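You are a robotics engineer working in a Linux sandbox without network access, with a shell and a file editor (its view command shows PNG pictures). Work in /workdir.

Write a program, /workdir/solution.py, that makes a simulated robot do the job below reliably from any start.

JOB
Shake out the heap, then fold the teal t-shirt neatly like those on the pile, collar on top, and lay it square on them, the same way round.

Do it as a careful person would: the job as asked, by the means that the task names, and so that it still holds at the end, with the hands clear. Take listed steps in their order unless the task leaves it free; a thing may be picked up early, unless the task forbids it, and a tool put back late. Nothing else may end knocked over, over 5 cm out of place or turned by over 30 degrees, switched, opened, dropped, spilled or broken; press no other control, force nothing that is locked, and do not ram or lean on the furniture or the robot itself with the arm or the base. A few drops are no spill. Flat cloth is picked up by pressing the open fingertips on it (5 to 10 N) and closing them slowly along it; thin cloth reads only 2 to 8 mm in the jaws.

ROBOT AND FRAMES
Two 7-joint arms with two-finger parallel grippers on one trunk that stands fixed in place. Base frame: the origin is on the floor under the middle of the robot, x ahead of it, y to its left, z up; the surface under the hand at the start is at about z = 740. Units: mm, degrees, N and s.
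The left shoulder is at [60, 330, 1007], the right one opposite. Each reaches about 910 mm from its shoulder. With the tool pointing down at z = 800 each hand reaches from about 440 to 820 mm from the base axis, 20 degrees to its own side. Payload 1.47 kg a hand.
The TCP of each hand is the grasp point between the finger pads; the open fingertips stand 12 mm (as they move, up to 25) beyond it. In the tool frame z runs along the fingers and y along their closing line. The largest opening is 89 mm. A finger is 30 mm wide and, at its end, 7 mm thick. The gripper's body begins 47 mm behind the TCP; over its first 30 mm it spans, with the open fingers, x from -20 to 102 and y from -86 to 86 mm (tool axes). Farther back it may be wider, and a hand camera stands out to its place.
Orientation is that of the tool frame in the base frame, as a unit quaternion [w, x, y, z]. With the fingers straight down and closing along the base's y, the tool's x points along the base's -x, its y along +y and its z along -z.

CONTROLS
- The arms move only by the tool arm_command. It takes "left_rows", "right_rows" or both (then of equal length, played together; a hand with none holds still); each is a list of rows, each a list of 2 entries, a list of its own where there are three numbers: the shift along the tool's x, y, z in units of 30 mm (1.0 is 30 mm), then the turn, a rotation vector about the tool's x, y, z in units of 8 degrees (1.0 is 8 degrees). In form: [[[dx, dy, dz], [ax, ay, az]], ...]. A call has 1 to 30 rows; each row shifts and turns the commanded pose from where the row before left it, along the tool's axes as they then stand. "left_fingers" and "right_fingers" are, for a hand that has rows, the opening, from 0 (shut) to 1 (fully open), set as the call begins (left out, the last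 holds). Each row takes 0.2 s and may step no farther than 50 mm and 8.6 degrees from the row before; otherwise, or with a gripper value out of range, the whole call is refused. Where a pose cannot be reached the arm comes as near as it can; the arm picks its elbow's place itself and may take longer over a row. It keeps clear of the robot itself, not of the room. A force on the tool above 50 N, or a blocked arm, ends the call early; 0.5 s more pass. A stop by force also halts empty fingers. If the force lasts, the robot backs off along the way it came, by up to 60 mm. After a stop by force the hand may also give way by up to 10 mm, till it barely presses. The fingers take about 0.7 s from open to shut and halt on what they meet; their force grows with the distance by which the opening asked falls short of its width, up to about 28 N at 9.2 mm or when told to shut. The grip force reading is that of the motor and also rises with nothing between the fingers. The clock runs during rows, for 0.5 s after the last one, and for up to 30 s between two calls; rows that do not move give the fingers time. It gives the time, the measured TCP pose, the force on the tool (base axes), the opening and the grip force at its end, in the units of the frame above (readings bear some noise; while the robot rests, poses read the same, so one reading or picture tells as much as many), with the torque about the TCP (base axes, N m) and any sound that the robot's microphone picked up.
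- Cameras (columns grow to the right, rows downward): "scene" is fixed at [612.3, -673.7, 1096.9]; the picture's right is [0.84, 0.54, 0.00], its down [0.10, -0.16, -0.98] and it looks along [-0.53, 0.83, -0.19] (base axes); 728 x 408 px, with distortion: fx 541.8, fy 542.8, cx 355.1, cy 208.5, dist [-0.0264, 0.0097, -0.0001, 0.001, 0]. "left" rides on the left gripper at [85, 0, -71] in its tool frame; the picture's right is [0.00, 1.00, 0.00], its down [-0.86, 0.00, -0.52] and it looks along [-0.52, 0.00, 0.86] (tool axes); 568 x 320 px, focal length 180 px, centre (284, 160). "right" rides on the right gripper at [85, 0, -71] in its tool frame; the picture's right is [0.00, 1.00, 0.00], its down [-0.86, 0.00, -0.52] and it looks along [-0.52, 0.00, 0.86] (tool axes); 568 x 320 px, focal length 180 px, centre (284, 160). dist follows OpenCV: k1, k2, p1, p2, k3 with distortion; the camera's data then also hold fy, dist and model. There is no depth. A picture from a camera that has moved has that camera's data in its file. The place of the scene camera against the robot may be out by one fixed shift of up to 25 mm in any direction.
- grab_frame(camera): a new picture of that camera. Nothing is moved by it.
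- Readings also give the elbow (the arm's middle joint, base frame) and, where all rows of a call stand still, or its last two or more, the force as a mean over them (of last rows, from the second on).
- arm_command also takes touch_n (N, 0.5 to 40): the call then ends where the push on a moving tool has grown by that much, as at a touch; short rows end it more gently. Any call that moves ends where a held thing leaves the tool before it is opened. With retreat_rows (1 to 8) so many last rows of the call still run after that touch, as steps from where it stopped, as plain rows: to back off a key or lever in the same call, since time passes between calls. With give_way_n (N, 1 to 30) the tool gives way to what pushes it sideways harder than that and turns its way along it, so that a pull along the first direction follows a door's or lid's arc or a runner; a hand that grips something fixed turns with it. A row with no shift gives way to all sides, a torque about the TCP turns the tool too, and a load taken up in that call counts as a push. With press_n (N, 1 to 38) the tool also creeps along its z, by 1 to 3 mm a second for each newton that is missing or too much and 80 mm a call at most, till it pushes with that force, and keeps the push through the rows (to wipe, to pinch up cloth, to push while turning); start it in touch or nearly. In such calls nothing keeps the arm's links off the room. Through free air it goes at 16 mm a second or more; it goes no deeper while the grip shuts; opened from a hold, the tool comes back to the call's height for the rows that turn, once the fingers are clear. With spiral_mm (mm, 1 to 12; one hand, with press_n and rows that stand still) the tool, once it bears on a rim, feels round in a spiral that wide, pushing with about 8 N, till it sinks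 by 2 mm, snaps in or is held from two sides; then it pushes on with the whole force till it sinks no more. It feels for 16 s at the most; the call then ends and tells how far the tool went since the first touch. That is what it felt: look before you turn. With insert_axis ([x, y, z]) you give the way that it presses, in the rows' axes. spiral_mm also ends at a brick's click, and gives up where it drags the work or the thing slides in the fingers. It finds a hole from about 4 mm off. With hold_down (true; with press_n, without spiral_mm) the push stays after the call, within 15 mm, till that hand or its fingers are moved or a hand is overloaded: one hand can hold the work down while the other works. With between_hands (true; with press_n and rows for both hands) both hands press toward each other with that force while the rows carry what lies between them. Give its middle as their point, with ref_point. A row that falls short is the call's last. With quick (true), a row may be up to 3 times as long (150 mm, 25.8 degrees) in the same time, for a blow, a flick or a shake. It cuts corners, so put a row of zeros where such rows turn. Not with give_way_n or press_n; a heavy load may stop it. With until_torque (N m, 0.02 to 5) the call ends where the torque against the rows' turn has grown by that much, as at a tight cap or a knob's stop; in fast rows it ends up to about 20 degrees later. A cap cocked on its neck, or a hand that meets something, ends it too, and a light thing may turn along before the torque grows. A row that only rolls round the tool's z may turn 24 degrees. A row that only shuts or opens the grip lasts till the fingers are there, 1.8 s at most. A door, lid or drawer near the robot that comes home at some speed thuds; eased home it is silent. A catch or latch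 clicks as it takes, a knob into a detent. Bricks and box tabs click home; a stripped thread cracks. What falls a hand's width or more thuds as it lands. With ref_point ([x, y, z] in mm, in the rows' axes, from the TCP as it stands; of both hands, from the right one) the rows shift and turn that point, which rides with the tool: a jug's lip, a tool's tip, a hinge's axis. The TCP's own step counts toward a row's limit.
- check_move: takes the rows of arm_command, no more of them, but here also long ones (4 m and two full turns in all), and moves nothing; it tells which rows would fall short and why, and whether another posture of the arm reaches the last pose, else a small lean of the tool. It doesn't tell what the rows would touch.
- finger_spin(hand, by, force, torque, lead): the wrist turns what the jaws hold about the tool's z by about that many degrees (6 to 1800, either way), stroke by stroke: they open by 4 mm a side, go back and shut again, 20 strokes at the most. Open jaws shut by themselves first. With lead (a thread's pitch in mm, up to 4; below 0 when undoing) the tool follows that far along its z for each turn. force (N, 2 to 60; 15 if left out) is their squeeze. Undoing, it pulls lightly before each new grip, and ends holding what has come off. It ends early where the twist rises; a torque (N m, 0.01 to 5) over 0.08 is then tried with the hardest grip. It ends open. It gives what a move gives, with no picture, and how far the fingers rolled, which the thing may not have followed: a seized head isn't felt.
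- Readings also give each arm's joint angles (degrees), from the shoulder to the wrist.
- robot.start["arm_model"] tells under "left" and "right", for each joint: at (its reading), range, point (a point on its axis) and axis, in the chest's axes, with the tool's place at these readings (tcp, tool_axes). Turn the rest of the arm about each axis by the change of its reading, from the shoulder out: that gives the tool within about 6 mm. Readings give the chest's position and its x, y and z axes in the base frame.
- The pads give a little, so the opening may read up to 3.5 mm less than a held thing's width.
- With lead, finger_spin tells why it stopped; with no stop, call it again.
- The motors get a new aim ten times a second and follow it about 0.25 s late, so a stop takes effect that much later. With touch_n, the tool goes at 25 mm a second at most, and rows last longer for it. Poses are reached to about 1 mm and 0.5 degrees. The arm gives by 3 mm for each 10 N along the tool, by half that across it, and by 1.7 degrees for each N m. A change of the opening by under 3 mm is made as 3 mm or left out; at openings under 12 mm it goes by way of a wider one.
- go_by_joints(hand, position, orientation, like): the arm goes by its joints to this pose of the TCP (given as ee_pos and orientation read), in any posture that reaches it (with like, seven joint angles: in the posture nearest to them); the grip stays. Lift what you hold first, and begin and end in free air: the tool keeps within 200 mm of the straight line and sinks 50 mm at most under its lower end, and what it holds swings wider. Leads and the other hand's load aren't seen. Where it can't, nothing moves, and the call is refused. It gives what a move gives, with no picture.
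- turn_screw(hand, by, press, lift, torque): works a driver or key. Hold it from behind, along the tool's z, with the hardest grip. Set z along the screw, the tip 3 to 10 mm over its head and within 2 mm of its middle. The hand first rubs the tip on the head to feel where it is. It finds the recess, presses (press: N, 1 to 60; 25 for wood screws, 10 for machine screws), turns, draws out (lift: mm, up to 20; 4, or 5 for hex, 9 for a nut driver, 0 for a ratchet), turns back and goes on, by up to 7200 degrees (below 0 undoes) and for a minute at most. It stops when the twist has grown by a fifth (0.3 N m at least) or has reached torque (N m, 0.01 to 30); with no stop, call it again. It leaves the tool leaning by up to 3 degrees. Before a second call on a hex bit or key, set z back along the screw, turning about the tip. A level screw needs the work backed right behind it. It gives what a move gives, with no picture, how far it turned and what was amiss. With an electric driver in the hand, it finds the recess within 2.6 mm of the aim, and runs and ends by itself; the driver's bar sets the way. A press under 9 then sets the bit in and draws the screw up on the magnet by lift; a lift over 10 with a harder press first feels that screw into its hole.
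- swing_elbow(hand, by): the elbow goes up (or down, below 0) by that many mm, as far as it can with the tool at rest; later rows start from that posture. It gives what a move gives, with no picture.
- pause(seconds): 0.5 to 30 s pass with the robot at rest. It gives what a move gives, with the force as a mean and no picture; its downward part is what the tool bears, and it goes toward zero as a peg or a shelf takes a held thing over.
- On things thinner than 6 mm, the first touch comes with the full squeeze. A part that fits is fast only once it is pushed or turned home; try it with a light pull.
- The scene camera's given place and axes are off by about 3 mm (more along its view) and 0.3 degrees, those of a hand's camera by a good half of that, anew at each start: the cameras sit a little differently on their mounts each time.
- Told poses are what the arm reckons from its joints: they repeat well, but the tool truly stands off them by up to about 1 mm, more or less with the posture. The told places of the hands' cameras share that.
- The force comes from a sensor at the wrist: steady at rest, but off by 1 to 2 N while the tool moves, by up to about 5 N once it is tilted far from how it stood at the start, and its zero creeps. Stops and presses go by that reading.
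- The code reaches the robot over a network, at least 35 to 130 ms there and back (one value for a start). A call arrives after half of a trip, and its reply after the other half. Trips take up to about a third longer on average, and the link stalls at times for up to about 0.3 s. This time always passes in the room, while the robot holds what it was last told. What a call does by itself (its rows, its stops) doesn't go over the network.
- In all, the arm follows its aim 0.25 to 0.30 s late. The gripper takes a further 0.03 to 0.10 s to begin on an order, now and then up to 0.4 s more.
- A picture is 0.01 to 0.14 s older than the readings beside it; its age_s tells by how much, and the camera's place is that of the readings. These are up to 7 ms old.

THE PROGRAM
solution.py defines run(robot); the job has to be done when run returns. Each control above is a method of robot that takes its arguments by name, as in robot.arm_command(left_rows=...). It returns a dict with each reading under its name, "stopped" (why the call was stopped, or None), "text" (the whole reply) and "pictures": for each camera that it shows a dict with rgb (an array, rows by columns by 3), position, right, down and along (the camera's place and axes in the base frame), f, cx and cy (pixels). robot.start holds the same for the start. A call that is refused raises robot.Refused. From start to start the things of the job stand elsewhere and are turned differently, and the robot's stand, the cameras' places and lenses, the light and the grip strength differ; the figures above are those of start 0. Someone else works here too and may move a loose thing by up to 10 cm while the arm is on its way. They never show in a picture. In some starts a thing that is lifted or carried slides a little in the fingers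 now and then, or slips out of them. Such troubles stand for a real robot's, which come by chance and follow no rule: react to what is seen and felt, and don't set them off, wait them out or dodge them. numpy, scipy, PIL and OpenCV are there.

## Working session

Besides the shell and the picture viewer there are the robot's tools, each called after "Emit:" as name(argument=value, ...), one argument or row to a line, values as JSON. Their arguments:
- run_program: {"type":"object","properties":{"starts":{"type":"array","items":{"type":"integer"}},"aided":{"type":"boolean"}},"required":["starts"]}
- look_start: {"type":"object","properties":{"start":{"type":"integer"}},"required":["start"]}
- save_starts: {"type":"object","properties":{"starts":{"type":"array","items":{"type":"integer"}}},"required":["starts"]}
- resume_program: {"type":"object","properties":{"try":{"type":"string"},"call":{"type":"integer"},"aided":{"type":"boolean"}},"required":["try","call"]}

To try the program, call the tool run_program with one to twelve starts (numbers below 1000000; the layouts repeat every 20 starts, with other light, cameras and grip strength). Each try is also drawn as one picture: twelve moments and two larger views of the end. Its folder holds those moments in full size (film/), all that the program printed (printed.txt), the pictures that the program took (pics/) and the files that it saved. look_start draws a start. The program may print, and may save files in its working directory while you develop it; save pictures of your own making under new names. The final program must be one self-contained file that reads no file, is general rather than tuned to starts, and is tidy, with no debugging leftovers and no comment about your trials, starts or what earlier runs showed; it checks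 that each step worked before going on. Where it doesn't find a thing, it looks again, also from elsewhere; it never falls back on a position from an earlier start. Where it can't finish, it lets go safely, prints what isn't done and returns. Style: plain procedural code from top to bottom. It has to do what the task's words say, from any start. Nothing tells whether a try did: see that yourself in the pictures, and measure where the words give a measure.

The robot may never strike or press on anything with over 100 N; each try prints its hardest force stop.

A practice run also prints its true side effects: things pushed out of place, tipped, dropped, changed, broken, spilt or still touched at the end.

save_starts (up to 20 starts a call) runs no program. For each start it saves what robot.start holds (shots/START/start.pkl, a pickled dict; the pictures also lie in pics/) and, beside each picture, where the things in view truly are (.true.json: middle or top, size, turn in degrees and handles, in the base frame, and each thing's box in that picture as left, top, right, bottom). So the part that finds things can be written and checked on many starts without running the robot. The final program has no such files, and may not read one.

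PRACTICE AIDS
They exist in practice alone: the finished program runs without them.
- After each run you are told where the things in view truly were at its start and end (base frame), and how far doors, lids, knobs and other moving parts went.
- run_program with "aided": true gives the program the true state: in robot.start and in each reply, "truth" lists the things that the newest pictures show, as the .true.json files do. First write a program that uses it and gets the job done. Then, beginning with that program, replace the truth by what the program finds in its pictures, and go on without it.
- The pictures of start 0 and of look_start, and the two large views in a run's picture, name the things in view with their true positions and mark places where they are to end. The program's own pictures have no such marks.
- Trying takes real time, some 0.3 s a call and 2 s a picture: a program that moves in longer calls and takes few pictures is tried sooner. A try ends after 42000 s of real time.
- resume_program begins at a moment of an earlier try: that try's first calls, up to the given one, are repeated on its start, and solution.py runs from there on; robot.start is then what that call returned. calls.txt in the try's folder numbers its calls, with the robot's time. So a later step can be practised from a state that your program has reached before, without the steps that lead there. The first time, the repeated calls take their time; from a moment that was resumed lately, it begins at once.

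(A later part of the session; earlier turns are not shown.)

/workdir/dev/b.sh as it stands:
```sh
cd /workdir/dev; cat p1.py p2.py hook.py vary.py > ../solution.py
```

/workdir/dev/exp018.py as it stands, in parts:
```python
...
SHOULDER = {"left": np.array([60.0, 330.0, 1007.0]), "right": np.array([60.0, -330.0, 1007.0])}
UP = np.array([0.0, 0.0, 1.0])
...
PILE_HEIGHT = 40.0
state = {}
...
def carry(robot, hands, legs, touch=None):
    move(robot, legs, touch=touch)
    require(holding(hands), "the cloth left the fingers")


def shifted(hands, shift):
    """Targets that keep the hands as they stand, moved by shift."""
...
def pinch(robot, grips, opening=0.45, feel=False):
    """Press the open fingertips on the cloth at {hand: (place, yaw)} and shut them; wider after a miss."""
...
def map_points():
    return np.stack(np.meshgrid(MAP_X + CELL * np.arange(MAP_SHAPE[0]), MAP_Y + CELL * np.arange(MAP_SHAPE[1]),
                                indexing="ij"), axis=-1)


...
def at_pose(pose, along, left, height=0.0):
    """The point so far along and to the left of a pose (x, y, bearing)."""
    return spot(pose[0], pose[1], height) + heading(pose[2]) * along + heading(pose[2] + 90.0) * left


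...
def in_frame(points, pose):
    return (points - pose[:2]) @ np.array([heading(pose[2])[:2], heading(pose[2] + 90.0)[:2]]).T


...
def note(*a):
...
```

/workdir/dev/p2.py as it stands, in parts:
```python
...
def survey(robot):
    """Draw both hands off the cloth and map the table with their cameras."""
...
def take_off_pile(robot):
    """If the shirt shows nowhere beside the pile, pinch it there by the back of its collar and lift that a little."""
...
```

```bash
cd /workdir; cat dev/p1.py
```

```text
import cv2
import numpy as np
from scipy.spatial.transform import Rotation, Slerp

HANDS = ("left", "right")
SHOULDER = {"left": np.array([60.0, 330.0, 1007.0]), "right": np.array([60.0, -330.0, 1007.0])}
UP = np.array([0.0, 0.0, 1.0])
TABLE = 740.0
TIP = 24.6                  # the fingertips stand this far beyond the TCP
WRIST_BACK, WRIST_IN = 271.6, 76.0   # the wrist's place from the fingertips
CELL = 3.0                  # the top view has cells of this size, from this corner on
MAP_X, MAP_Y = 111.0, -870.0
MAP_SHAPE = (260, 460)

ROWS_PER_CALL = 10
TIME_LIMIT = 750.0          # no fresh attempt is begun after so many seconds
PILE_HEIGHT = 40.0

state = {}


class Setback(Exception):
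    """A step did not work."""


def require(condition, trouble):
    if not condition:
        raise Setback(trouble)


# ---------------------------------------------------------------- geometry

def heading(angle):
    return np.array([np.cos(np.radians(angle)), np.sin(np.radians(angle)), 0.0])


def bearing(v):
    return float(np.degrees(np.arctan2(v[1], v[0])))


def wrap(angle):
    return (angle + 180.0) % 360.0 - 180.0


def spot(x, y, height=0.0):
    return np.array([x, y, TABLE + height])


def tool_axes(yaw, lean):
    """Fingers down with the camera toward yaw, then tipped toward lean by its length in degrees."""
    tipped = Rotation.from_rotvec(np.radians([lean[1], -lean[0], 0.0]))
    return (tipped * Rotation.from_euler("z", yaw, degrees=True)).as_matrix() * [1, -1, -1]


def least_tilt(hand, tip, stretch=615.0):
    """The smallest outward tilt with which the arm reaches this place. Close to the shoulder it is inward,
    and sooner so where the left elbow would swing back into the wall."""
    offset = tip - SHOULDER[hand]
    radius = np.hypot(offset[0], offset[1])
    close = 275.0 + (hand == "left") * np.clip(-offset[1] * 0.7, 0.0, 120.0)
    tilts = np.arange(-np.clip((close - radius) * 0.3, 0.0, 30.0), 125.0, 0.5)
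    sin, cos = np.sin(np.radians(tilts)), np.cos(np.radians(tilts))
    wrist = np.hypot(radius - WRIST_BACK * sin - WRIST_IN * cos, offset[2] + WRIST_BACK * cos - WRIST_IN * sin)
    return float(tilts[np.argmax(wrist <= max(stretch, wrist.min() + 6.0))])


def aim(hand, tip, yaw=None, tilt=None):
    """A target for the fingertips, as (place, yaw, lean)."""
    outward = bearing(tip - SHOULDER[hand])
    needed = least_tilt(hand, tip)
    tilt = needed if tilt is None else max(tilt, needed)
    return tip, outward if yaw is None else yaw, heading(outward) * tilt


# ------------------------------------------------------------------ motion

def remember(reply):
    for key, value in reply.items():
        if key.startswith(HANDS):
            state[key] = value
    state["t"] = reply["t"]
    return reply


def measured(hand):
    w, x, y, z = state[hand + "_orientation"]
    return np.array(state[hand + "_ee_pos"], float), Rotation.from_quat([x, y, z, w]).as_matrix()


def stance(hand):
    """Where the hand is, as (place of the fingertips, yaw, lean)."""
    tcp, axes = measured(hand)
    lean = heading(bearing(axes[:, 2])) * np.degrees(np.arccos(np.clip(-axes[2, 2], -1.0, 1.0)))
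    level = tool_axes(0.0, lean).T @ axes
    return tcp + TIP * axes[:, 2], -bearing(level[:, 0]), lean


def leg_poses(hand, start, end):
    """Closely spaced TCP poses from start to end; the wrist never rolls through the back of its range."""
    out = [bearing(target[0] - SHOULDER[hand]) for target in (start, end)]
    roll = wrap(end[1] - out[1]) + out[1] - wrap(start[1] - out[0]) - out[0]
    poses = []
    for t in np.linspace(0.0, 1.0, 13)[1:]:
        tip = start[0] + (end[0] - start[0]) * t
        lean = start[2] + (end[2] - start[2]) * t
        outward = heading(bearing(tip - SHOULDER[hand]))
        needed = least_tilt(hand, tip, 636.0)
        if needed > 0:
            lean = lean + outward * max(0.0, needed - lean @ outward)
        axes = tool_axes(start[1] + roll * t, lean)
        poses.append((tip - TIP * axes[:, 2], axes))
    return poses


def rows_through(poses):
    rows = []
    for (place, axes), (next_place, next_axes) in zip(poses, poses[1:]):
        shift = axes.T @ (next_place - place) / 30.0
        turn = np.degrees(Rotation.from_matrix(axes.T @ next_axes).as_rotvec()) / 8.0
        rows.append([shift.tolist(), turn.tolist()])
    return rows


def spaced(paths, pace, turn_pace):
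    """The hands' paths in common steps of at most so many mm and degrees."""
    steps = np.linalg.norm([rows_through(path) for path in paths.values()], axis=3).max(axis=0)
    marks = np.cumsum([0.0, *np.maximum(steps[:, 0] * 30.0 / pace, steps[:, 1] * 8.0 / turn_pace) + 1e-6])
    stops = np.linspace(0.0, marks[-1], int(np.ceil(marks[-1])) + 1)
    result = {}
    for hand, path in paths.items():
        places, axes = (np.array(part) for part in zip(*path))
        places = np.stack([np.interp(stops, marks, column) for column in places.T], axis=1)
        result[hand] = list(zip(places, Slerp(marks, Rotation.from_matrix(axes))(stops).as_matrix()))
    return result


def move(robot, legs, opening=None, touch=None):
    """Play legs of (targets by hand, mm a row); a leg without targets rests that many rows."""
    hands = [h for h in HANDS if any(h in targets for targets, _ in legs)]
    quick = any(pace > 48 for _, pace in legs)
    here = {h: stance(h) for h in hands}
    pose = {h: measured(h) for h in hands}
    rows = {h: [] for h in hands}
    for targets, pace in legs:
        paths = {h: [pose[h]] + (leg_poses(h, here[h], targets[h]) if h in targets else 12 * [pose[h]]) for h in hands}
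        paths = spaced(paths, pace, np.clip(pace / 5.0, 12.0, 24.0) if quick else 8.4)
        for h in hands:
            rows[h] += rows_through(paths[h]) if targets else pace * [[[0.0] * 3, [0.0] * 3]]
            here[h], pose[h] = targets.get(h, here[h]), paths[h][-1]
    count = len(rows[hands[0]])
    for part in np.array_split(np.arange(count), np.ceil(count / ROWS_PER_CALL)):
        call = {h + "_rows": [rows[h][i] for i in part] for h in hands}
        if opening is not None:
            call.update({h + "_fingers": opening for h in hands})
        if quick:
            call["quick"] = True
        if touch:
            call["touch_n"] = touch
        reply = remember(robot.arm_command(**call))
        if reply["stopped"]:
            require(touch, reply["stopped"])
            return
    require(all(np.linalg.norm(measured(h)[0] - pose[h][0]) < 45.0 for h in hands), "a hand fell short of its place")


def set_fingers(robot, hands, opening):
    """Open or shut the fingers while the hands stay in place but for a slight rub."""
    rub = [[[side * 1.5 / 30.0, 0.0, 0.0], [0.0] * 3] for side in (1, -1, -1, 1)]
    call = {hand + "_rows": rub for hand in hands}
    call.update({hand + "_fingers": opening for hand in hands})
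    remember(robot.arm_command(**call))


def carry(robot, hands, legs, touch=None):
    move(robot, legs, touch=touch)
    require(holding(hands), "the cloth left the fingers")


def shifted(hands, shift):
    """Targets that keep the hands as they stand, moved by shift."""
    targets = {}
    for hand in hands:
        tip, yaw, lean = stance(hand)
        targets[hand] = (tip + shift, yaw, lean)
    return targets


def pair(middle, toward_left, span, yaws):
    """Targets for both hands, span apart about middle, the left one toward that bearing."""
    half = heading(toward_left) * span / 2.0
    return {"left": aim("left", middle + half, yaws[0]), "right": aim("right", middle - half, yaws[1])}


def holding(hands):
    return all(0.8 < state[hand + "_opening"] < 22.0 for hand in hands)


def pinch_target(hand, place, yaw):
    """Both fingertips on the surface; far out, the hand tips about its closing line only."""
    tilt = least_tilt(hand, place, 630.0)
    if tilt == 0.0:
        return place, yaw, np.zeros(3)
    outward = bearing(place - SHOULDER[hand])
    skew = (yaw - outward + 90.0) % 180.0 - 90.0
    kept = np.clip(skew, -35.0, 35.0)
    tilt /= np.cos(np.radians(kept))
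    return place + UP * 15.0 * np.sin(np.radians(abs(tilt))), yaw + kept - skew, heading(outward + kept) * tilt


def pinch(robot, grips, opening=0.45, feel=False):
    """Press the open fingertips on the cloth at {hand: (place, yaw)} and shut them; wider after a miss."""
    ends = {hand: pinch_target(hand, place, yaw) for hand, (place, yaw) in grips.items()}
    for width, rises in ((opening, (130.0, 22.0)), (0.75, (50.0, 22.0))):
        above, near = ({h: (tip + UP * (rise + 25.0 * feel), yaw, lean) for h, (tip, yaw, lean) in ends.items()}
                       for rise in rises)
        move(robot, [(above, 110), (near, 60)], width)
        move(robot, [(ends, 12)], touch=6.0 if feel else None)
        set_fingers(robot, ends, 0.0)
        ends = {hand: end for hand, end in ends.items() if not holding([hand])}
        if not ends:
            return
    raise Setback("the fingers caught no cloth")


def release(robot, hands):
    if hands:
        set_fingers(robot, hands, 0.3)


def tauten(robot, most):
    """Part the hands slowly until the cloth between them pulls, and give their span."""
    left, right = stance("left"), stance("right")
    span = np.linalg.norm(left[0] - right[0])
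    half = (left[0] - right[0]) / span * (most - span) / 2.0
    apart = {"left": (left[0] + half,) + left[1:], "right": (right[0] - half,) + right[1:]}
    carry(robot, HANDS, [(apart, 10)], touch=3.0)
    return np.linalg.norm(stance("left")[0] - stance("right")[0])


# -------------------------------------------------------------- perception

def hidden_by_gripper(shape, opening):
    mask = np.zeros(shape, np.uint8)
    wedge = np.array([(0.77 * opening - 8, 168), (0.77 * opening + 22, 168), (opening + 55, 222),
                      (opening + 135, 272), (230, 320), (0, 320), (0, 272), (opening - 12, 272),
                      (0.9 * opening - 12, 235)])
    for side in (1, -1):
        cv2.fillPoly(mask, [(wedge * [side, 1] + [shape[1] / 2, 0]).astype(np.int32)], 1)
    return mask


def map_points():
    return np.stack(np.meshgrid(MAP_X + CELL * np.arange(MAP_SHAPE[0]), MAP_Y + CELL * np.arange(MAP_SHAPE[1]),
                                indexing="ij"), axis=-1)


def flatten(picture, opening, height):
    """A picture laid on the level plane at that height: its colours, and where it shows that plane."""
    rays = np.dstack([map_points(), np.full(MAP_SHAPE, TABLE + height)]) - picture["position"]
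    depth = np.maximum(rays @ picture["along"], 1.0)
    u = (picture["cx"] + picture["f"] * (rays @ picture["right"]) / depth).astype(np.float32)
    v = (picture["cy"] + picture["f"] * (rays @ picture["down"]) / depth).astype(np.float32)
    rgb = cv2.GaussianBlur(np.asarray(picture["rgb"], np.float32), (0, 0), 0.7)
    clear = 1 - hidden_by_gripper(rgb.shape[:2], opening)
    clear[[0, -1]] = clear[:, [0, -1]] = 0
    return cv2.remap(rgb, u, v, cv2.INTER_LINEAR), cv2.remap(clear, u, v, cv2.INTER_NEAREST) > 0


def top_view(shots, height=5.0):
    """Maps of the teal cloth (1 cloth, -1 bare, 0 unseen) and of the white print on it."""
    cloth, bare, white = (np.zeros(MAP_SHAPE, bool) for _ in range(3))
    for picture, opening in shots:
        rgb, seen = flatten(picture, opening, height)
        red, green, blue = np.log(rgb + 4.0).transpose(2, 0, 1)
        teal = ((2 * green - red - blue > 0.2) & (green - red > 0.23)).astype(np.uint8)
        teal = cv2.morphologyEx(teal, cv2.MORPH_OPEN, np.ones((3, 3), np.uint8))
        outlines, _ = cv2.findContours(teal, cv2.RETR_EXTERNAL, cv2.CHAIN_APPROX_SIMPLE)
        solid = cv2.drawContours(np.zeros_like(teal), [c for c in outlines if cv2.contourArea(c) > 60], -1, 1, -1) > 0
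        if solid.any():
            inner = cv2.erode(solid.astype(np.uint8), np.ones((5, 5), np.uint8)) > 0
            white |= inner & seen & (red > np.median(red[solid]) + 0.55) & (green - red < 0.3)
        cloth |= solid
        bare |= seen & ~solid
    return np.where(bare, -1.0, cloth).astype(np.float32), white


def shoot(robot, hands):
    return [(robot.grab_frame(camera=hand)["pictures"][hand], state[hand + "_opening"]) for hand in hands]


def at_pose(pose, along, left, height=0.0):
    """The point so far along and to the left of a pose (x, y, bearing)."""
    return spot(pose[0], pose[1], height) + heading(pose[2]) * along + heading(pose[2] + 90.0) * left


def outline(*chains):
    """Points every 12 mm along chains of (along, left) that run anticlockwise, with outward normals."""
    points, normals = [], []
    for chain in chains:
        for a, b in zip(np.array(chain[:-1], float), np.array(chain[1:], float)):
            length = np.linalg.norm(b - a)
            count = max(1, round(length / 12.0))
            points += [a + (b - a) * (i + 0.5) / count for i in range(count)]
            normals += [np.array([b[1] - a[1], a[0] - b[0]]) / length] * count
    return np.array(points), np.array(normals)


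def fit_outline(view, shape, guess, reach, swing):
    """The pose near guess at which the shape lies on the cloth's edge, and how much of it does."""
    points, normals = shape
    best, match = np.array(guess, float), 0.0
    for blur, shifts, turns in ((12.0, np.arange(-reach, reach + 1, 10.0), np.arange(-swing, swing + 1, 3.0)),
                                (5.0, np.arange(-12.0, 13.0, 2.0), np.arange(-3.0, 3.1, 0.75))):
        soft = cv2.GaussianBlur(view, (0, 0), blur / CELL)
        offsets = np.stack(np.meshgrid(shifts, shifts), axis=-1).reshape(-1, 1, 2) + best[:2]
        found = []
        for turn in best[2] + turns:
            axes = np.array([heading(turn)[:2], heading(turn + 90.0)[:2]])
            sides = []
            for side in (-1.5, 1.5):
                cells = (((points + side * blur * normals) @ axes + offsets - [MAP_X, MAP_Y]) / CELL).astype(np.float32)
                sides.append(cv2.remap(soft, cells[..., 1], cells[..., 0], cv2.INTER_LINEAR))
            scores = (sides[0] - sides[1]).mean(axis=1) / 1.73
            found.append((scores.max(), *offsets[scores.argmax(), 0], turn))
        match, best = max(found)[0], np.array(max(found)[1:])
    return best, float(match)


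def blobs(mask):
    """The points of each connected patch, largest first."""
    count, labels = cv2.connectedComponents(mask.astype(np.uint8))
    points = map_points()
    return sorted((points[labels == i] for i in range(1, count)), key=len, reverse=True)


def in_frame(points, pose):
    return (points - pose[:2]) @ np.array([heading(pose[2])[:2], heading(pose[2] + 90.0)[:2]]).T
```

```bash
cd /workdir; cat dev/p2.py
```

```text
def end_of(patch, direction, inset=28.0):
    """A place just inside the end of the patch that lies farthest in that direction."""
    depth = patch @ direction[:2]
    rim = patch[depth > depth.max() - 6.0]
    end = rim[np.linalg.norm(rim - rim.mean(axis=0), axis=1).argmin()]
    inward = patch[np.linalg.norm(patch - end, axis=1) < 2.2 * inset].mean(axis=0) - end
    return spot(*(end + inward / max(np.linalg.norm(inward), 1e-6) * inset))


def extent(view, place, direction):
    """How far from place the cloth goes on in that direction."""
    steps = np.arange(0.0, 600.0, CELL)
    cells = ((place[:2] + np.outer(steps, direction[:2]) - [MAP_X, MAP_Y]) / CELL).astype(np.float32)
    values = cv2.remap(view, cells[None, :, 1], cells[None, :, 0], cv2.INTER_NEAREST)[0]
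    return float(steps[np.argmax(values <= 0)])


# ----------------------------------------------------------------- looking

PILE_LENGTH, PILE_WIDTH = 372.0, 286.0
PILE_SHAPE = outline([(170, 77), (143, 137), (-175, 137), (-175, -137), (143, -137), (170, -77), (152, 0), (170, 77)])
# The shirt's own frame starts between the tips of its collar and heads away from its hem.
COLLAR_SHAPE = outline([(-60, -200), (-20, -105), (3, -77), (-11, -50), (-16, 0), (-11, 50), (3, 77), (-20, 105), (-60, 200)])
PRINT_ALONG = -171.0
LEFT_SLEEVE = (-172.0, 365.0)


def find_pile(shots):
    """Keep the pose of the pile's top shirt, heading toward its collar, whenever it is seen well."""
    view, _ = top_view(shots, PILE_HEIGHT)
    if "pile" in state:
        fits = [fit_outline(view, PILE_SHAPE, state["pile"], 120.0, 24.0)]
    else:
        wide = cv2.distanceTransform((view > 0).astype(np.uint8), cv2.DIST_L2, 5) * CELL > 105.0
        fits = [fit_outline(view, PILE_SHAPE, (*patch.mean(axis=0), turn), 90.0, 87.0)
                for patch in blobs(wide)[:3] for turn in (0.0, 180.0)]
    pose, match = max(fits, key=lambda fit: fit[1], default=(None, 0.0))
    note("pile", pose, match)
    if match > 0.45:
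        state["pile"] = np.array([pose[0], pose[1], wrap(pose[2])])
    return match > 0.45


def near_pile(points, margin):
    return (np.abs(in_frame(points, state["pile"])) < [PILE_LENGTH / 2 + margin + 10.0, PILE_WIDTH / 2 + margin]).all(axis=-1)


def shirt_view(shots):
    """Maps of the loose shirt and its print, with the pile blanked out."""
    view, white = top_view(shots)
    view = np.where(near_pile(map_points(), 25.0), np.minimum(view, 0), view)
    return view, white & (view > 0)


def shirt_patch(view):
    patches = blobs(view > 0)
    require(patches and len(patches[0]) > 300, "the shirt is not in sight")
    return patches[0]


def pose_by_print(white, expected):
    """The shirt's pose as its print tells it, heading as nearly as expected as can be; None if no print shows."""
    words = blobs(cv2.dilate(white.astype(np.uint8), np.ones((9, 9), np.uint8)))
    if not words or len(words[0]) < 450:
        return None
    middle = words[0].mean(axis=0)
    line = np.linalg.svd(words[0] - middle, full_matrices=False)[2][0]
    turn = expected + (bearing(line) - expected) % 180.0 - 90.0
    return np.array([*(middle - heading(turn)[:2] * PRINT_ALONG), turn])


def find_collar(view, white):
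    """The shirt's pose if its print is up and its collar and shoulders lie free, else None."""
    guess = pose_by_print(white, 0.0)
    if guess is None:
        note("collar", None)
        return None
    collar, match = fit_outline(view, COLLAR_SHAPE, guess, 20.0, 6.0)
    note("collar", guess, collar, match)
    return collar if match > 0.65 else None


def lookout(hand):
    return aim(hand, spot(440, 190, 470), 0.0, 15.0) if hand == "left" else aim(hand, spot(460, -330, 485), 0.0, 17.0)


def overhead(place, height, yaw):
    """A target from which the hand's camera looks down on that place."""
    return spot(*place[:2], height) - heading(yaw) * 57.0, yaw, heading(yaw) * 15.0


def go_to_lookout(robot, hand):
    """Go there by the joints, into the upright posture that keeps the elbow off the wall."""
    tip, yaw, lean = lookout(hand)
    axes = tool_axes(yaw, lean)
    x, y, z, w = Rotation.from_matrix(axes).as_quat().tolist()
    turn = abs(bearing(tip - SHOULDER[hand]))
    try:
        remember(robot.go_by_joints(hand=hand, position=(tip - TIP * axes[:, 2]).tolist(), orientation=[w, x, y, z],
                                    like=[turn, -21, 0, 98, 0, 88, turn]))
    except robot.Refused:
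        note("refused", hand)
        move(robot, [({hand: lookout(hand)}, 60)])


def survey(robot):
    """Draw both hands off the cloth and map the table with their cameras."""
    low = [hand for hand in HANDS if stance(hand)[0][2] < TABLE + 180.0]
    if low:
        move(robot, [(shifted(low, UP * 130.0), 60)])
    if min(state[hand + "_opening"] for hand in HANDS) < 80.0:
        set_fingers(robot, HANDS, 1.0)
    for hand in HANDS:
        go_to_lookout(robot, hand)
    shots = shoot(robot, HANDS)
    if not find_pile(shots[:1]):
        move(robot, [({"left": overhead((560.0, 150.0), 440.0, -20.0)}, 80)])
        shots += shoot(robot, ["left"])
        find_pile(shots[2:])
        go_to_lookout(robot, "left")
    require("pile" in state, "the pile is not in sight")
    return shirt_view(shots)


# ------------------------------------------------------------- shaking out

def find_shirt(robot):
    """Maps of the loose shirt, taken from right above it; other places are tried if it does not show."""
    patches = blobs(survey(robot)[0] > 0)
    for middle in [patch.mean(axis=0) for patch in patches[:1]] + [(450.0, -550.0), (450.0, -100.0), (650.0, -330.0)]:
        move(robot, [({"right": overhead(np.clip(middle, [400.0, -600.0], [650.0, -80.0]), 380.0, 0.0)}, 100)])
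        view, white = shirt_view(shoot(robot, ["right"]))
        if (view > 0).sum() > 1500:
            break
    return view, white


def take_end(robot, view, white, wanted):
    """Pinch an end with the right hand: the one nearest to the wanted place if there is one, else the left
    sleeve if the print tells it, else the one that sticks out most."""
    patch, collar = shirt_patch(view), pose_by_print(white, 0.0)
    middle = spot(*patch.mean(axis=0))
    ends = [end_of(patch, heading(angle), 20.0) for angle in range(0, 360, 15)]
    ends = [end for end in ends if 215.0 < np.linalg.norm((end - SHOULDER["right"])[:2]) < 790.0 and end[0] > 195.0
            and all(np.linalg.norm(end - missed) > 50.0 for missed in state["missed"])]
    require(ends, "no end of the shirt is within reach")
    if wanted is None and collar is not None and len(patch) > 12000:
        wanted = at_pose(collar, *LEFT_SLEEVE)
    place = min(ends, key=lambda end: -np.linalg.norm(end - middle) if wanted is None else np.linalg.norm(end - wanted))
    note("end", place, middle, collar, len(patch))
    outward = bearing(place - SHOULDER["right"])
    state["missed"].append(place)
    pinch(robot, {"right": (place, outward + np.clip(wrap(bearing(place - middle) - outward), -150.0, 150.0))}, feel=True)
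    state["missed"].clear()


def hang_and_trail(robot):
    """Shake the shirt from the right hand and trail it onto the table; gives the corner that hung lowest."""
    top = aim("right", spot(430, -60, 900))
    dip = (top[0] - UP * 125.0,) + top[1:]
    carry(robot, ["right"], [(shifted(["right"], UP * 120.0), 60), ({"right": aim("right", spot(450, -230, 520))}, 100),
                             ({"right": top}, 100)])
    carry(robot, ["right"], 2 * [({"right": dip}, 140), ({}, 1), ({"right": top}, 140), ({}, 2)])
    note("hang")
    watch = (spot(400, -70, 330), -80.0, heading(-80.0) * 38.0)
    carry(robot, ["right"], [({"right": aim("right", spot(430, -60, 830))}, 60), ({"right": aim("right", spot(430, -380, 615))}, 65),
                             ({"right": aim("right", spot(430, -690, 400)), "left": watch}, 65)])
    return end_of(shirt_patch(shirt_view(shoot(robot, ["left"]))[0]), heading(90.0), 22.0)


def lay_diagonal(robot, corner):
    """Take the corner with the left hand, stretch the shirt and trail it onto the table toward the robot."""
    yaws = (-60.0, -45.0)
    pinch(robot, {"left": (corner, yaws[0])})
    carry(robot, HANDS, [(shifted(["left"], UP * 110.0), 60), (pair(spot(560, -200, 560), 90.0, 640.0, yaws), 90)])
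    span = min(tauten(robot, 830.0) - 18.0, 780.0)
    note("span", span)
    y = 180.0 - span / 2.0
    start, touch, low, lower, last = (pair(spot(x, y, height), 90.0, span, yaws)
                                      for x, height in ((775, 515), (775, 485), (385, 110), (220, 40), (215, 22)))
    lower["left"] = last["left"] = (spot(325, 160, 105), yaws[0], heading(150.0) * 15.0)
    carry(robot, HANDS, [(start, 70)])
    carry(robot, HANDS, [(touch, 45), (low, 55), (lower, 45), (last, 20)])
    release(robot, HANDS)


def shake_out(robot, wanted):
    """Hang the shirt by an end and lay it out, till it lies print up with its shoulders free; gives its pose.
    Each further round takes the far sleeve, which lies flat, and so turns the shirt over."""
    view, white = find_shirt(robot)
    while state["t"] < TIME_LIMIT:
        take_end(robot, view, white, wanted)
        corner = hang_and_trail(robot)
        note("corner", corner)
        require(np.linalg.norm((corner - SHOULDER["left"])[:2]) < 810.0, "the shirt is not held by an end")
        lay_diagonal(robot, corner)
        view, white = survey(robot)
        collar = find_collar(view, white)
        if collar is not None and -59.0 < collar[2] < 20.0 and not near_pile(at_pose(collar, -80.0, 185.0)[:2], 60.0):
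            return view, collar
        wanted = end_of(shirt_patch(view), heading(16.0))
    raise Setback("the shirt does not come open")


# ----------------------------------------------------------------- folding

FOLDED_LENGTH = 373.0
FOLD_ROLL = 16.0            # the cross fold comes to lie this far beyond the line that is pinched
WORK_Y = -335.0
BOTH_HALVES = 5.3           # the least opening of fingers that hold both halves of the shirt
# The hands' way over the pile, as (to the left of its middle, height, turn): to the right till the right side lies
# under, then to the left so that the other side trails under too.
Z_PATH = [(20.0, 462.0, 0.0), (-175.0, 267.0, 4.0), (-80.0, 185.0, 3.0), (25.0, 65.0, 1.0), (112.0, 25.0, 0.0)]


def lay_flat(robot, view, collar):
    """Hang the shirt by both shoulders and lay it print up, collar away from the robot; gives its pose."""
    forward = heading(collar[2])
    places = [at_pose(collar, -130.0, left) for left in (185.0, -177.0)]
    places = [place + forward * np.clip(extent(view, place, forward) - inset, 30.0, 75.0)
              for place, inset in zip(places, (27.0, 23.0))]
    pinch(robot, {hand: (place, collar[2]) for hand, place in zip(HANDS, places)})
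    turn, middle = collar[2], (places[0] + places[1]) / 2.0
    span = np.linalg.norm(places[0] - places[1]) - 30.0
    yaws = np.array([stance(hand)[1] for hand in HANDS])
    hang = 655.0 + in_frame(middle[:2], collar)[0]
    way = ((middle + [0, 20, 110], 0.0), (spot(480, WORK_Y - 20, 400), 0.6), (spot(440, WORK_Y, hang + 110), 1.0),
           (spot(295, WORK_Y, hang + 30), 1.0))
    legs = [(pair(place, 90.0 + turn * (1 - done), span, yaws - turn * done), 65) for place, done in way]
    carry(robot, HANDS, legs + [({}, 4)])
    note("hang")
    path = [(295, hang), (215, hang - 80), (305, hang - 135), (hang + 85, 90), (hang + 140, 25)]
    carry(robot, HANDS, [(pair(spot(x, WORK_Y, height), 90.0, span, yaws - turn), 48) for x, height in path])
    release(robot, HANDS)
    view, white = survey(robot)
    collar = pose_by_print(white, 0.0)
    note("flat", collar)
    require(collar is not None and abs(collar[2]) < 15.0, "the shirt does not lie flat")
    return view, collar


def fold_across(robot, view, collar):
    """Lift the shirt by its middle and trail it onto the table, the lower half under the upper."""
    middle, left = at_pose(collar, FOLD_ROLL - FOLDED_LENGTH, 0.0), heading(collar[2] + 90.0)
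    widths = [extent(view, middle, way) for way in (left, -left)]
    note("across", widths)
    require(min(widths) > 150.0, "the shirt does not lie flat")
    places = [middle + way * min(width - 28.0, 215.0) for way, width in zip((left, -left), widths)]
    pinch(robot, {hand: (place, collar[2] - 90.0) for hand, place in zip(HANDS, places)})
    span, middle = np.linalg.norm(places[0] - places[1]) - 4.0, (places[0] + places[1]) / 2.0
    yaws = (-90.0, -90.0)
    carry(robot, HANDS, [(pair(middle + UP * 100.0, collar[2] + 90.0, span, yaws), 50), (pair(spot(500, WORK_Y, 415), 90.0, span, yaws), 70)])
    note("span", span)
    span = tauten(robot, span + 45.0) - 8.0
    note("span", span)
    path = [(705, 408, 48), (685, 368, 40), (620, 330, 45), (405, 85, 48), (303, 30, 40), (295, 16, 20)]
    legs = [(pair(spot(x, WORK_Y, height), 90.0, span, yaws), pace) for x, height, pace in path]
    carry(robot, HANDS, legs[:1] + [({}, 1)])
    carry(robot, HANDS, legs[1:])
    release(robot, HANDS)


def measure_halved(robot):
    """The pose of the shirt that is folded across, set square to its fold, and its length."""
    view, white = survey(robot)
    collar = find_collar(view, white)
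    require(collar is not None, "the collar does not lie free")
    sleeves = [max(extent(view, at_pose(collar, along, 0.0), heading(collar[2] + turn)) for along in (-140.0, -180.0, -220.0)) for turn in (90.0, -90.0)]
    note("sleeves", sleeves)
    require(sleeves[0] > 258.0, "the left sleeve is caught between the layers")
    lefts = np.linspace(-140.0, 140.0, 9)
    lengths = [250.0 + extent(view, at_pose(collar, -250.0, left), heading(collar[2] + 180.0)) for left in lefts]
    slope, length = np.polyfit(lefts, lengths, 1)
    skew = np.degrees(np.arctan(slope))
    note("halved", collar, length, skew, lengths)
    require(abs(length - FOLDED_LENGTH) < 16.0 and abs(skew) < 7.0, "the first fold is crooked")
    return collar + [0.0, 0.0, 0.8 * skew], length


def side_pair(pose, along, span, left, height, turn=0.0):
    """Targets on a line along the pose, the left hand toward the collar; both lean away from the wall."""
    far, near = (at_pose(pose, along, left, height) + heading(pose[2] + turn) * side * span / 2.0 for side in (1, -1))
    tip, yaw, lean = aim("left", far, pose[2])
    return {"left": (tip, yaw, lean + heading(90.0) * np.clip((far[1] - 365.0) * 0.5, 0.0, 25.0)),
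            "right": aim("right", near, pose[2], np.clip(near[1] * 0.14, 0.0, 42.0))}


def fold_sides_onto_pile(robot, collar, length):
    """Hang the shirt by its left fold line and lay it on the pile, so that both sides go under."""
    far, near, fold_line = -98.0 - 2.0 * (length - FOLDED_LENGTH), 34.0 - length, 133.0
    pinch(robot, {hand: (at_pose(collar, along, fold_line), collar[2]) for hand, along in zip(HANDS, (far, near))}, 0.6)
    if state["left_opening"] < BOTH_HALVES:
        far -= 25.0
        release(robot, ["left"])
        pinch(robot, {"left": (at_pose(collar, far, fold_line), collar[2])}, 0.6)
    note("far", far)
    require(state["left_opening"] > BOTH_HALVES, "the lower half is not in the fingers")
    span, middle, pile = far - near - 3.0, (far + near) / 2.0, state["pile"]
    along = middle + length / 2.0
    carry(robot, HANDS, [(side_pair(collar, middle, span, 70.0, 200.0), 70), (side_pair(collar, middle, span, fold_line, 535.0), 70)])
    state["on pile"] = True
    legs = [(side_pair(pile, along, span, left, PILE_HEIGHT + height, turn), 40) for left, height, turn in Z_PATH]
    carry(robot, HANDS, legs[:1] + [({}, 5)])
    note("hang")
    carry(robot, HANDS, legs[1:])
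    release(robot, HANDS)
    move(robot, [(shifted(HANDS, UP * 60.0), 40)])


def pat_flat(robot):
    """Press both side folds down with the fingertips, and draw the hands off."""
    pile = state["pile"]
    for left in (118.0, -118.0):
        above, near, down = (side_pair(pile, -55.0, 205.0, left, PILE_HEIGHT + height) for height in (85.0, 40.0, 5.0))
        move(robot, [(above, 70), (near, 40)])
        move(robot, [(down, 10)], touch=10.0)
        move(robot, [(above, 30)])
    move(robot, [(side_pair(pile, -55.0, 205.0, -100.0, 250.0), 80)])
    move(robot, [({"right": aim("right", spot(380, -120, 300))}, 110)])


def check_on_pile(robot):
    """Look down on the pile: the print must be where the others have it, and nothing may jut out."""
    pile = state["pile"]
    move(robot, [({"right": lookout("right"), "left": overhead(pile, 350.0, pile[2])}, 110)], 1.0)
    view, white = top_view(shoot(robot, ["left"]), PILE_HEIGHT + 18.0)
    note("laid", pile)
    note("hang")
    collar = pose_by_print(white, pile[2])
    require(collar is not None, "the print does not show on the pile")
    offset = in_frame(at_pose(collar, PRINT_ALONG, 0.0)[:2], pile) - [8.0, 0.0]
    note("print", offset, collar[2] - pile[2])
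    require(np.abs(offset).max() < 22.0 and abs(collar[2] - pile[2]) < 8.0, "the shirt does not lie square on the pile")
    for turn, half, reach in ((90.0, PILE_WIDTH / 2, (-150, 125)), (-90.0, PILE_WIDTH / 2, (-150, 125)),
                              (180.0, PILE_LENGTH / 2, (-125, 125)), (0.0, PILE_LENGTH / 2, (-125, 125))):
        starts = [at_pose(pile, *((step, 0.0) if turn % 180.0 else (0.0, step))) for step in np.linspace(*reach, 21)]
        edge = np.array([extent(view, place, heading(pile[2] + turn)) for place in starts])
        note("edge", turn, edge.astype(int))
        require(edge.max() < half + 22.0 and (turn == 0.0 or edge.max() - np.median(edge) < 17.0), "some of the shirt juts out")


# -------------------------------------------------------------------- job

def take_off_pile(robot):
    """If the shirt shows nowhere beside the pile, pinch it there by the back of its collar and lift that a little."""
    view, _ = survey(robot)
    if (view > 0).sum() < 1500:
        pile = state["pile"]
        pinch(robot, {"left": (at_pose(pile, 146.0, 0.0, PILE_HEIGHT), pile[2])}, feel=True)
        carry(robot, ["left"], [(shifted(["left"], UP * 90.0), 60)])


def put_down(robot):
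    """Trail what is held in the air onto the free table and let go; gives the place of the end that hung lowest."""
    aloft = [hand for hand in HANDS if holding([hand]) and stance(hand)[0][2] > TABLE + 50.0]
    release(robot, [hand for hand in HANDS if hand not in aloft[-1:]])
    if not aloft:
        return None
    move(robot, [(shifted(["right"], UP * 40.0), 60), ({"right": aim("right", spot(380, -600, 500))}, 80)])
    if aloft[-1] == "right":
        move(robot, [(shifted(["left"], UP * 90.0), 60)])
        go_to_lookout(robot, "left")
        path = [(430, -100, 640), (430, -130, 480), (430, -560, 90), (430, -600, 40)]
    else:
        path = [(450, 100, 780), (400, -290, 740), (400, -280, 680), (420, -30, 430), (430, -10, 200), (430, -10, 40)]
    hand = aloft[-1]
    move(robot, [({hand: aim(hand, spot(*place), stance(hand)[1])}, 65) for place in path])
    release(robot, [hand])
    return spot(430.0, 400.0 if hand == "right" else -900.0)


def run(robot):
    remember(robot.start)
    state.update({"missed": [], "on pile": False})
    troubles, lowest = [], None
    while len(troubles) < 10 and state["t"] + (200.0 if state["on pile"] else 0.0) < TIME_LIMIT:
        try:
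            if troubles:
                print("Starting over:", troubles[-1])
                if state["on pile"] and not any(holding([hand]) for hand in HANDS):
                    take_off_pile(robot)
                state["on pile"] = False
                lowest = put_down(robot)
            view, collar = shake_out(robot, lowest)
            view, collar = lay_flat(robot, view, collar)
            fold_across(robot, view, collar)
            collar, length = measure_halved(robot)
            fold_sides_onto_pile(robot, collar, length)
            pat_flat(robot)
            check_on_pile(robot)
            note("done")
            print("The shirt lies folded on the pile.")
            return
        except (Setback, robot.Refused) as trouble:
            troubles.append(str(trouble))
            note("setback", str(trouble))
    print("Not done: the shirt is not folded neatly on the pile;", troubles[-1])
    try:
        put_down(robot)
        survey(robot)
    except (Setback, robot.Refused) as trouble:
        print("The hands could not be drawn off:", trouble)
```

```bash
cd /workdir; cat dev/hook.py; echo -------; cat dev/vary.py; echo ------; cat dev/tS.py; ls
```

```text
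import time, json, sys, traceback
np.set_printoptions(precision=1, suppress=True, linewidth=200)
DEV = {}


class Enough(BaseException):
    pass


def log(*a):
    with open("log.txt", "a") as f:
        print(*a, file=f)


def note(*a):
    if a[0] == "top":
        if DEV["scene"]:
            DEV["spy"].grab_frame(camera="left"); DEV["spy"].grab_frame(camera="scene")
        return
    if a[0] in DEV.get("force", ()):
        log("NOTE", state.get("t"), *a); DEV["force"] = (); DEV["forced"] = a[0]
        raise Setback("forced at " + a[0])
    if a[0] == "setback" and "pile" in a[1] or a[0] == "setback" and "juts" in a[1]:
        DEV["force"] = (); DEV["forced"] = "done"
    if a[0] == "done" and DEV.get("forced"):
        log("NOTE", state.get("t"), *a); raise Enough()
    if a[0] == "hang":
        if DEV["scene"]:
            DEV["spy"].grab_frame(camera="scene")
        return
    log("NOTE", state.get("t"), *[round(float(x), 2) if isinstance(x, (float, np.floating)) else x for x in a])


class Spy:
    def __init__(s, robot):
        s.r = robot; s.start = robot.start; s.Refused = robot.Refused; s.n = 0; s.t0 = time.time()

    def __getattr__(s, name):
        def call(**kw):
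            who = [f.name for f in traceback.extract_stack()[:-1] if f.name not in ("call", "move", "carry", "run", "main_run", "<module>", "shoot", "note", "<listcomp>")][-2:]
            if (state.get("t") or 0) > (DEV["early"] if "shake_out" in [f.name for f in traceback.extract_stack()] else DEV["late"]):
                raise Enough()
            want = {}
            if name == "arm_command":
                for h in HANDS:
                    if h + "_rows" in kw:
                        p, R = DEV.get("cmd" + h) or measured(h)
                        p, R = measured(h)
                        for d, w in kw[h + "_rows"]:
                            p, R = p + R @ d * 30, R @ Rotation.from_rotvec(np.radians(w) * 8).as_matrix()
                        want[h] = p
            r = getattr(s.r, name)(**kw); s.n += 1
            if name == "grab_frame":
                log(f"#{s.n} pic {kw['camera']}")
                for t in r.get("truth", []):
                    if "lab" in t["name"] and DEV.get("last") != (t["own_corners"], t["top_z"]):
                        DEV["last"] = (t["own_corners"], t["top_z"])
                        log("   TRUTH", json.dumps({k: v for k, v in t.items() if k not in ("name", "box")}))
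                return r
            log(f"#{s.n} t={r['t']} w={time.time() - s.t0:.0f} {'/'.join(who)} n={len(kw.get('left_rows') or kw.get('right_rows') or [])}", r["stopped"] or "")
            for h in HANDS:
                if h in want or name != "arm_command":
                    log("    ", h[0], r[h + "_ee_pos"], "err", np.round(np.array(r[h + "_ee_pos"]) - want.get(h, r[h + "_ee_pos"])), "F", r[h + "_contact_force"], "op", r[h + "_opening"], "J", np.round(r[h + "_joint angles"]).astype(int).tolist(), "ey", round(r[h + "_elbow"][1]))
            if any(np.linalg.norm(np.array(r[h + "_ee_pos"]) - w) > 20 for h, w in want.items()) and not r["stopped"]:
                log("   SHORT", r["text"][:400].replace("\n", " "))
            return r
        return call


main_run = run
SOFT = ()
hard_require = require


def require(condition, trouble):
    if trouble in SOFT and not condition:
        log("NOTE", state.get("t"), "SOFT", trouble); print("soft:", trouble)
        return
    hard_require(condition, trouble)


def run(robot):
    xs = [[385.6, 68.7, 377.2, -268.4], [461.7, 29.6, 461.2, -421.4], [461.9, 25.7, 444.1, -436.2], [387.2, 58.9, 405.2, -223.1], [390.8, 27.7, 417.7, -390.1], [389.2, 41.8, 367.7, -281.1], [518.2, -15.6, 385.2, -388.8], [392.0, -7.7, 368.6, -280.1], [442.7, 135.0, 341.9, -190.9], [387.4, 58.1, 453.6, -452.4], [460.7, 43.1, 424.3, -405.6], [462.1, 21.5, 358.6, -292.4], [388.0, 51.0, 352.3, -300.0], [447.9, 116.9, 370.0, -277.3], [389.5, 40.3, 398.6, -342.4], [379.8, 95.8, 398.5, -235.6], [463.1, -4.9, 451.9, -454.5], [462.9, -3.6, 346.1, -307.2], [458.6, 64.7, 380.7, -374.4], [386.7, 57.7, 469.6, -460.9]]
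    k = int(np.argmin(np.abs(np.array(xs) - (list(robot.start["left_ee_pos"][:2]) + list(robot.start["right_ee_pos"][:2]))).sum(1)))
    DEV.update(spy=Spy(robot), scene=True, early=75, late=175)
    import os
    log("cwd", os.getcwd(), "layout", k, robot.start["left_ee_pos"], robot.start["right_ee_pos"])
    if "_start" in os.getcwd():
        k = int(os.getcwd().split("_start")[1].split("_")[0]) % 20
    vary(k)
    import signal
    def stuck(*a):
        log(traceback.format_stack()); raise Enough()
    try:
        signal.signal(signal.SIGVTALRM, stuck); signal.setitimer(signal.ITIMER_VIRTUAL, DEV.get("cpu", 200))
    except Exception:
        pass
    try:
        main_run(DEV["spy"])
    except Enough:
        print("time cap")
    except Exception:
        log(traceback.format_exc()); print(traceback.format_exc()[-400:])
-------


def vary(k):
    global Z_PATH
    k = [5, 6, 9, 13, 14, 15, 3, 12, 8, 4, 0, 19, k].index(k) % 12
    DEV.update(early=400, late=470, force=("sleeves",) if k in (1, 4, 7, 11) else ("done",))
    if k % 3:
        Z_PATH = [(8.0, 462.0, 6.0), (-187.0, 267.0, 7.0), (-88.0, 185.0, 5.0), (22.0, 65.0, 1.5), (112.0, 25.0, 0.0)]
    log("vary", k, DEV["force"], Z_PATH[0])
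------
from sim import *
import os;k=int(sys.argv[1]);os.makedirs(f'/tmp/s{k}',exist_ok=True);os.chdir(f'/tmp/s{k}')
if os.path.exists('log.txt'):os.remove('log.txt')
import solution as S
r=Sim(k,flat=flatshirt(540,-700,90,int(sys.argv[2]) if len(sys.argv)>2 else 1));pic=r.picture;r.picture=lambda c:pic('left' if c=='scene' else c)
te=S.take_end;S.BOTH_HALVES=0
def first(robot,v,*a):
    S.take_end=te;S.pinch(robot,{'right':(S.end_of(S.shirt_patch(v),S.heading(160),20),0.)},feel=True)
S.take_end=first
ov=S.vary
def vary(k):
    ov(k);S.DEV.update(early=290,late=290,cpu=2000)
S.vary=vary
S.run(r);print(r.score());r.sheet(f'/workdir/v/d{k}.png',cols=8)
dev
pics
runs
shots
solution.py
start0
v
```

```bash
cd /workdir/dev; python3 - <<'E'
s=open('p2.py').read()
a=s.index('def take_off_pile'); b=s.index('def put_down')
s=s[:a]+'''def take_off_pile(robot):
    """Unless enough of the shirt hangs off the pile for the right hand to take, lift it a little with the left:
    at the edge that it hangs over, or else by the back of its collar."""
    view, _ = survey(robot)
    beside, pile = map_points()[view > 0], state["pile"]
    note("beside", len(beside))
    if (np.linalg.norm(beside - SHOULDER["right"][:2], axis=1) < 720.0).sum() < 1500:
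        place = (146.0, 0.0)
        if len(beside) > 1500:
            place = np.clip(in_frame(beside.mean(axis=0), pile), (-146.0, -90.0), (146.0, 90.0))
        pinch(robot, {"left": (at_pose(pile, *place, PILE_HEIGHT), pile[2])}, feel=True)
        carry(robot, ["left"], [(shifted(["left"], UP * 90.0), 60)])


'''+s[b:]
open('p2.py','w').write(s)
E
sh b.sh; cp ../solution.py exp018.py; for k in 5 9 13; do (timeout 560 python3 tS.py $k -1 > /tmp/o$k.txt 2>&1 &) ; done; sleep 200; tail -n 8 /tmp/o5.txt /tmp/o9.txt /tmp/o13.txt; grep NOTE /tmp/s5/log.txt | cut -c1-150 | tail -30
```

```text
==> /tmp/o5.txt <==
   !! call 90 right pinch layers [7, 1, 1, 0]
   pinch right layers [7, 1, 1, 0] uv [[0, 570], [30, 570], [30, 600], [60, 600], [60, 660]]
Starting over: the shirt is not in sight
   !! call 111 right pinch layers [4, 0, 2, 2]
   pinch right layers [4, 0, 2, 2] uv [[210, 90], [210, 150], [210, 180]]
Starting over: the shirt is not in sight
time cap
{'collar': -1, 'fold': 115, 'left': -624, 'right': -707, 'neck': -559, 'up': False, 'top': 67, 'low': -38}

==> /tmp/o9.txt <==
   pinch left layers [1, 1, 1, 1] uv [ 18. 618.]
   pinch right layers [2, 3, 2, 1] uv [[150, 360], [180, 390], [180, 420], [210, 360]]
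Starting over: the shirt is not in sight
   !! call 113 right pinch layers [4, 0, 4, 0]
   pinch right layers [4, 0, 4, 0] uv [[-330, 480], [-300, 480], [-270, 480], [-270, 510]]
Starting over: the shirt is not held by an end
time cap
{'collar': 47, 'fold': 106, 'left': -446, 'right': -718, 'neck': -655, 'up': True, 'top': 48, 'low': -38}

==> /tmp/o13.txt <==
   pinch right layers [2, 1, 2, 2] uv [330. 490.]
   pinch left layers [2, 2, 3, 3] uv [[-240, 60], [-210, 60], [-180, 0], [-180, 30]]
   pinch left layers [2, 2, 2, 2] uv [-189.  582.]
   pinch right layers [2, 2, 2, 2] uv [181. 590.]
   pinch left layers [2, 2, 2, 2] uv [-185.  303.]
   pinch right layers [2, 2, 2, 2] uv [196. 307.]
time cap
{'collar': 139, 'fold': 119, 'left': -434, 'right': -691, 'neck': -524, 'up': True, 'top': 9, 'low': -38}
NOTE 7.2 pile [534.9 242.4 -15. ] 0.97
NOTE 28.8 corner [ 331.  -246.9  740. ]
NOTE 39.4 span 732.61
NOTE 58.5 pile [534.9 242.4 -15. ] 0.97
NOTE 58.5 collar [ 551.  -426.7  -42.6] [ 529.  -420.7  -46.4] 0.77
NOTE 89.4 pile [534.9 242.4 -15. ] 0.97
NOTE 89.4 flat [ 813.4 -334.3    0.9]
NOTE 89.4 across [228.0, 222.0]
NOTE 97.6 span 390.0
NOTE 98.7 span 411.51
NOTE 118.1 pile [534.9 242.4 -15. ] 0.97
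NOTE 118.1 collar [ 632.5 -342.6   -0.3] [ 626.5 -336.6   -0.3] 0.88
NOTE 118.1 sleeves [300.0, 327.0]
NOTE 118.1 halved [ 626.5 -336.6   -0.3] 358.67 1.96 [355.0, 358.0, 355.0, 355.0, 355.0, 361.0, 361.0, 364.0, 364.0]
NOTE 123.8 far -69.33
NOTE 156.9 laid [534.9 242.4 -15. ]
NOTE 156.9 print [11.1  5.1] -0.14
NOTE 156.9 edge 90.0 [177 177 180 183 180 180 180 183 183 183 180 180 183 180 177 177 171 162 156 150 141]
NOTE 156.9 setback some of the shirt juts out
NOTE 164.4 pile [516.9 210.4 -15.8] 0.5
NOTE 164.4 beside 2361
NOTE 198.5 pile [534.9 242.4 -15. ] 0.97
NOTE 200.3 end [ 509.3 -101.8  740. ] [465.  -13.7 740. ] [ 634.5 -102.2  -36.1] 5331
NOTE 220.1 setback the shirt is not in sight
NOTE 247.7 pile [534.9 242.4 -15. ] 0.97
NOTE 249.3 end [ 439.4 -319.5  740. ] [ 450.4 -453.6  740. ] None 7595
NOTE 269.5 setback the shirt is not in sight
```

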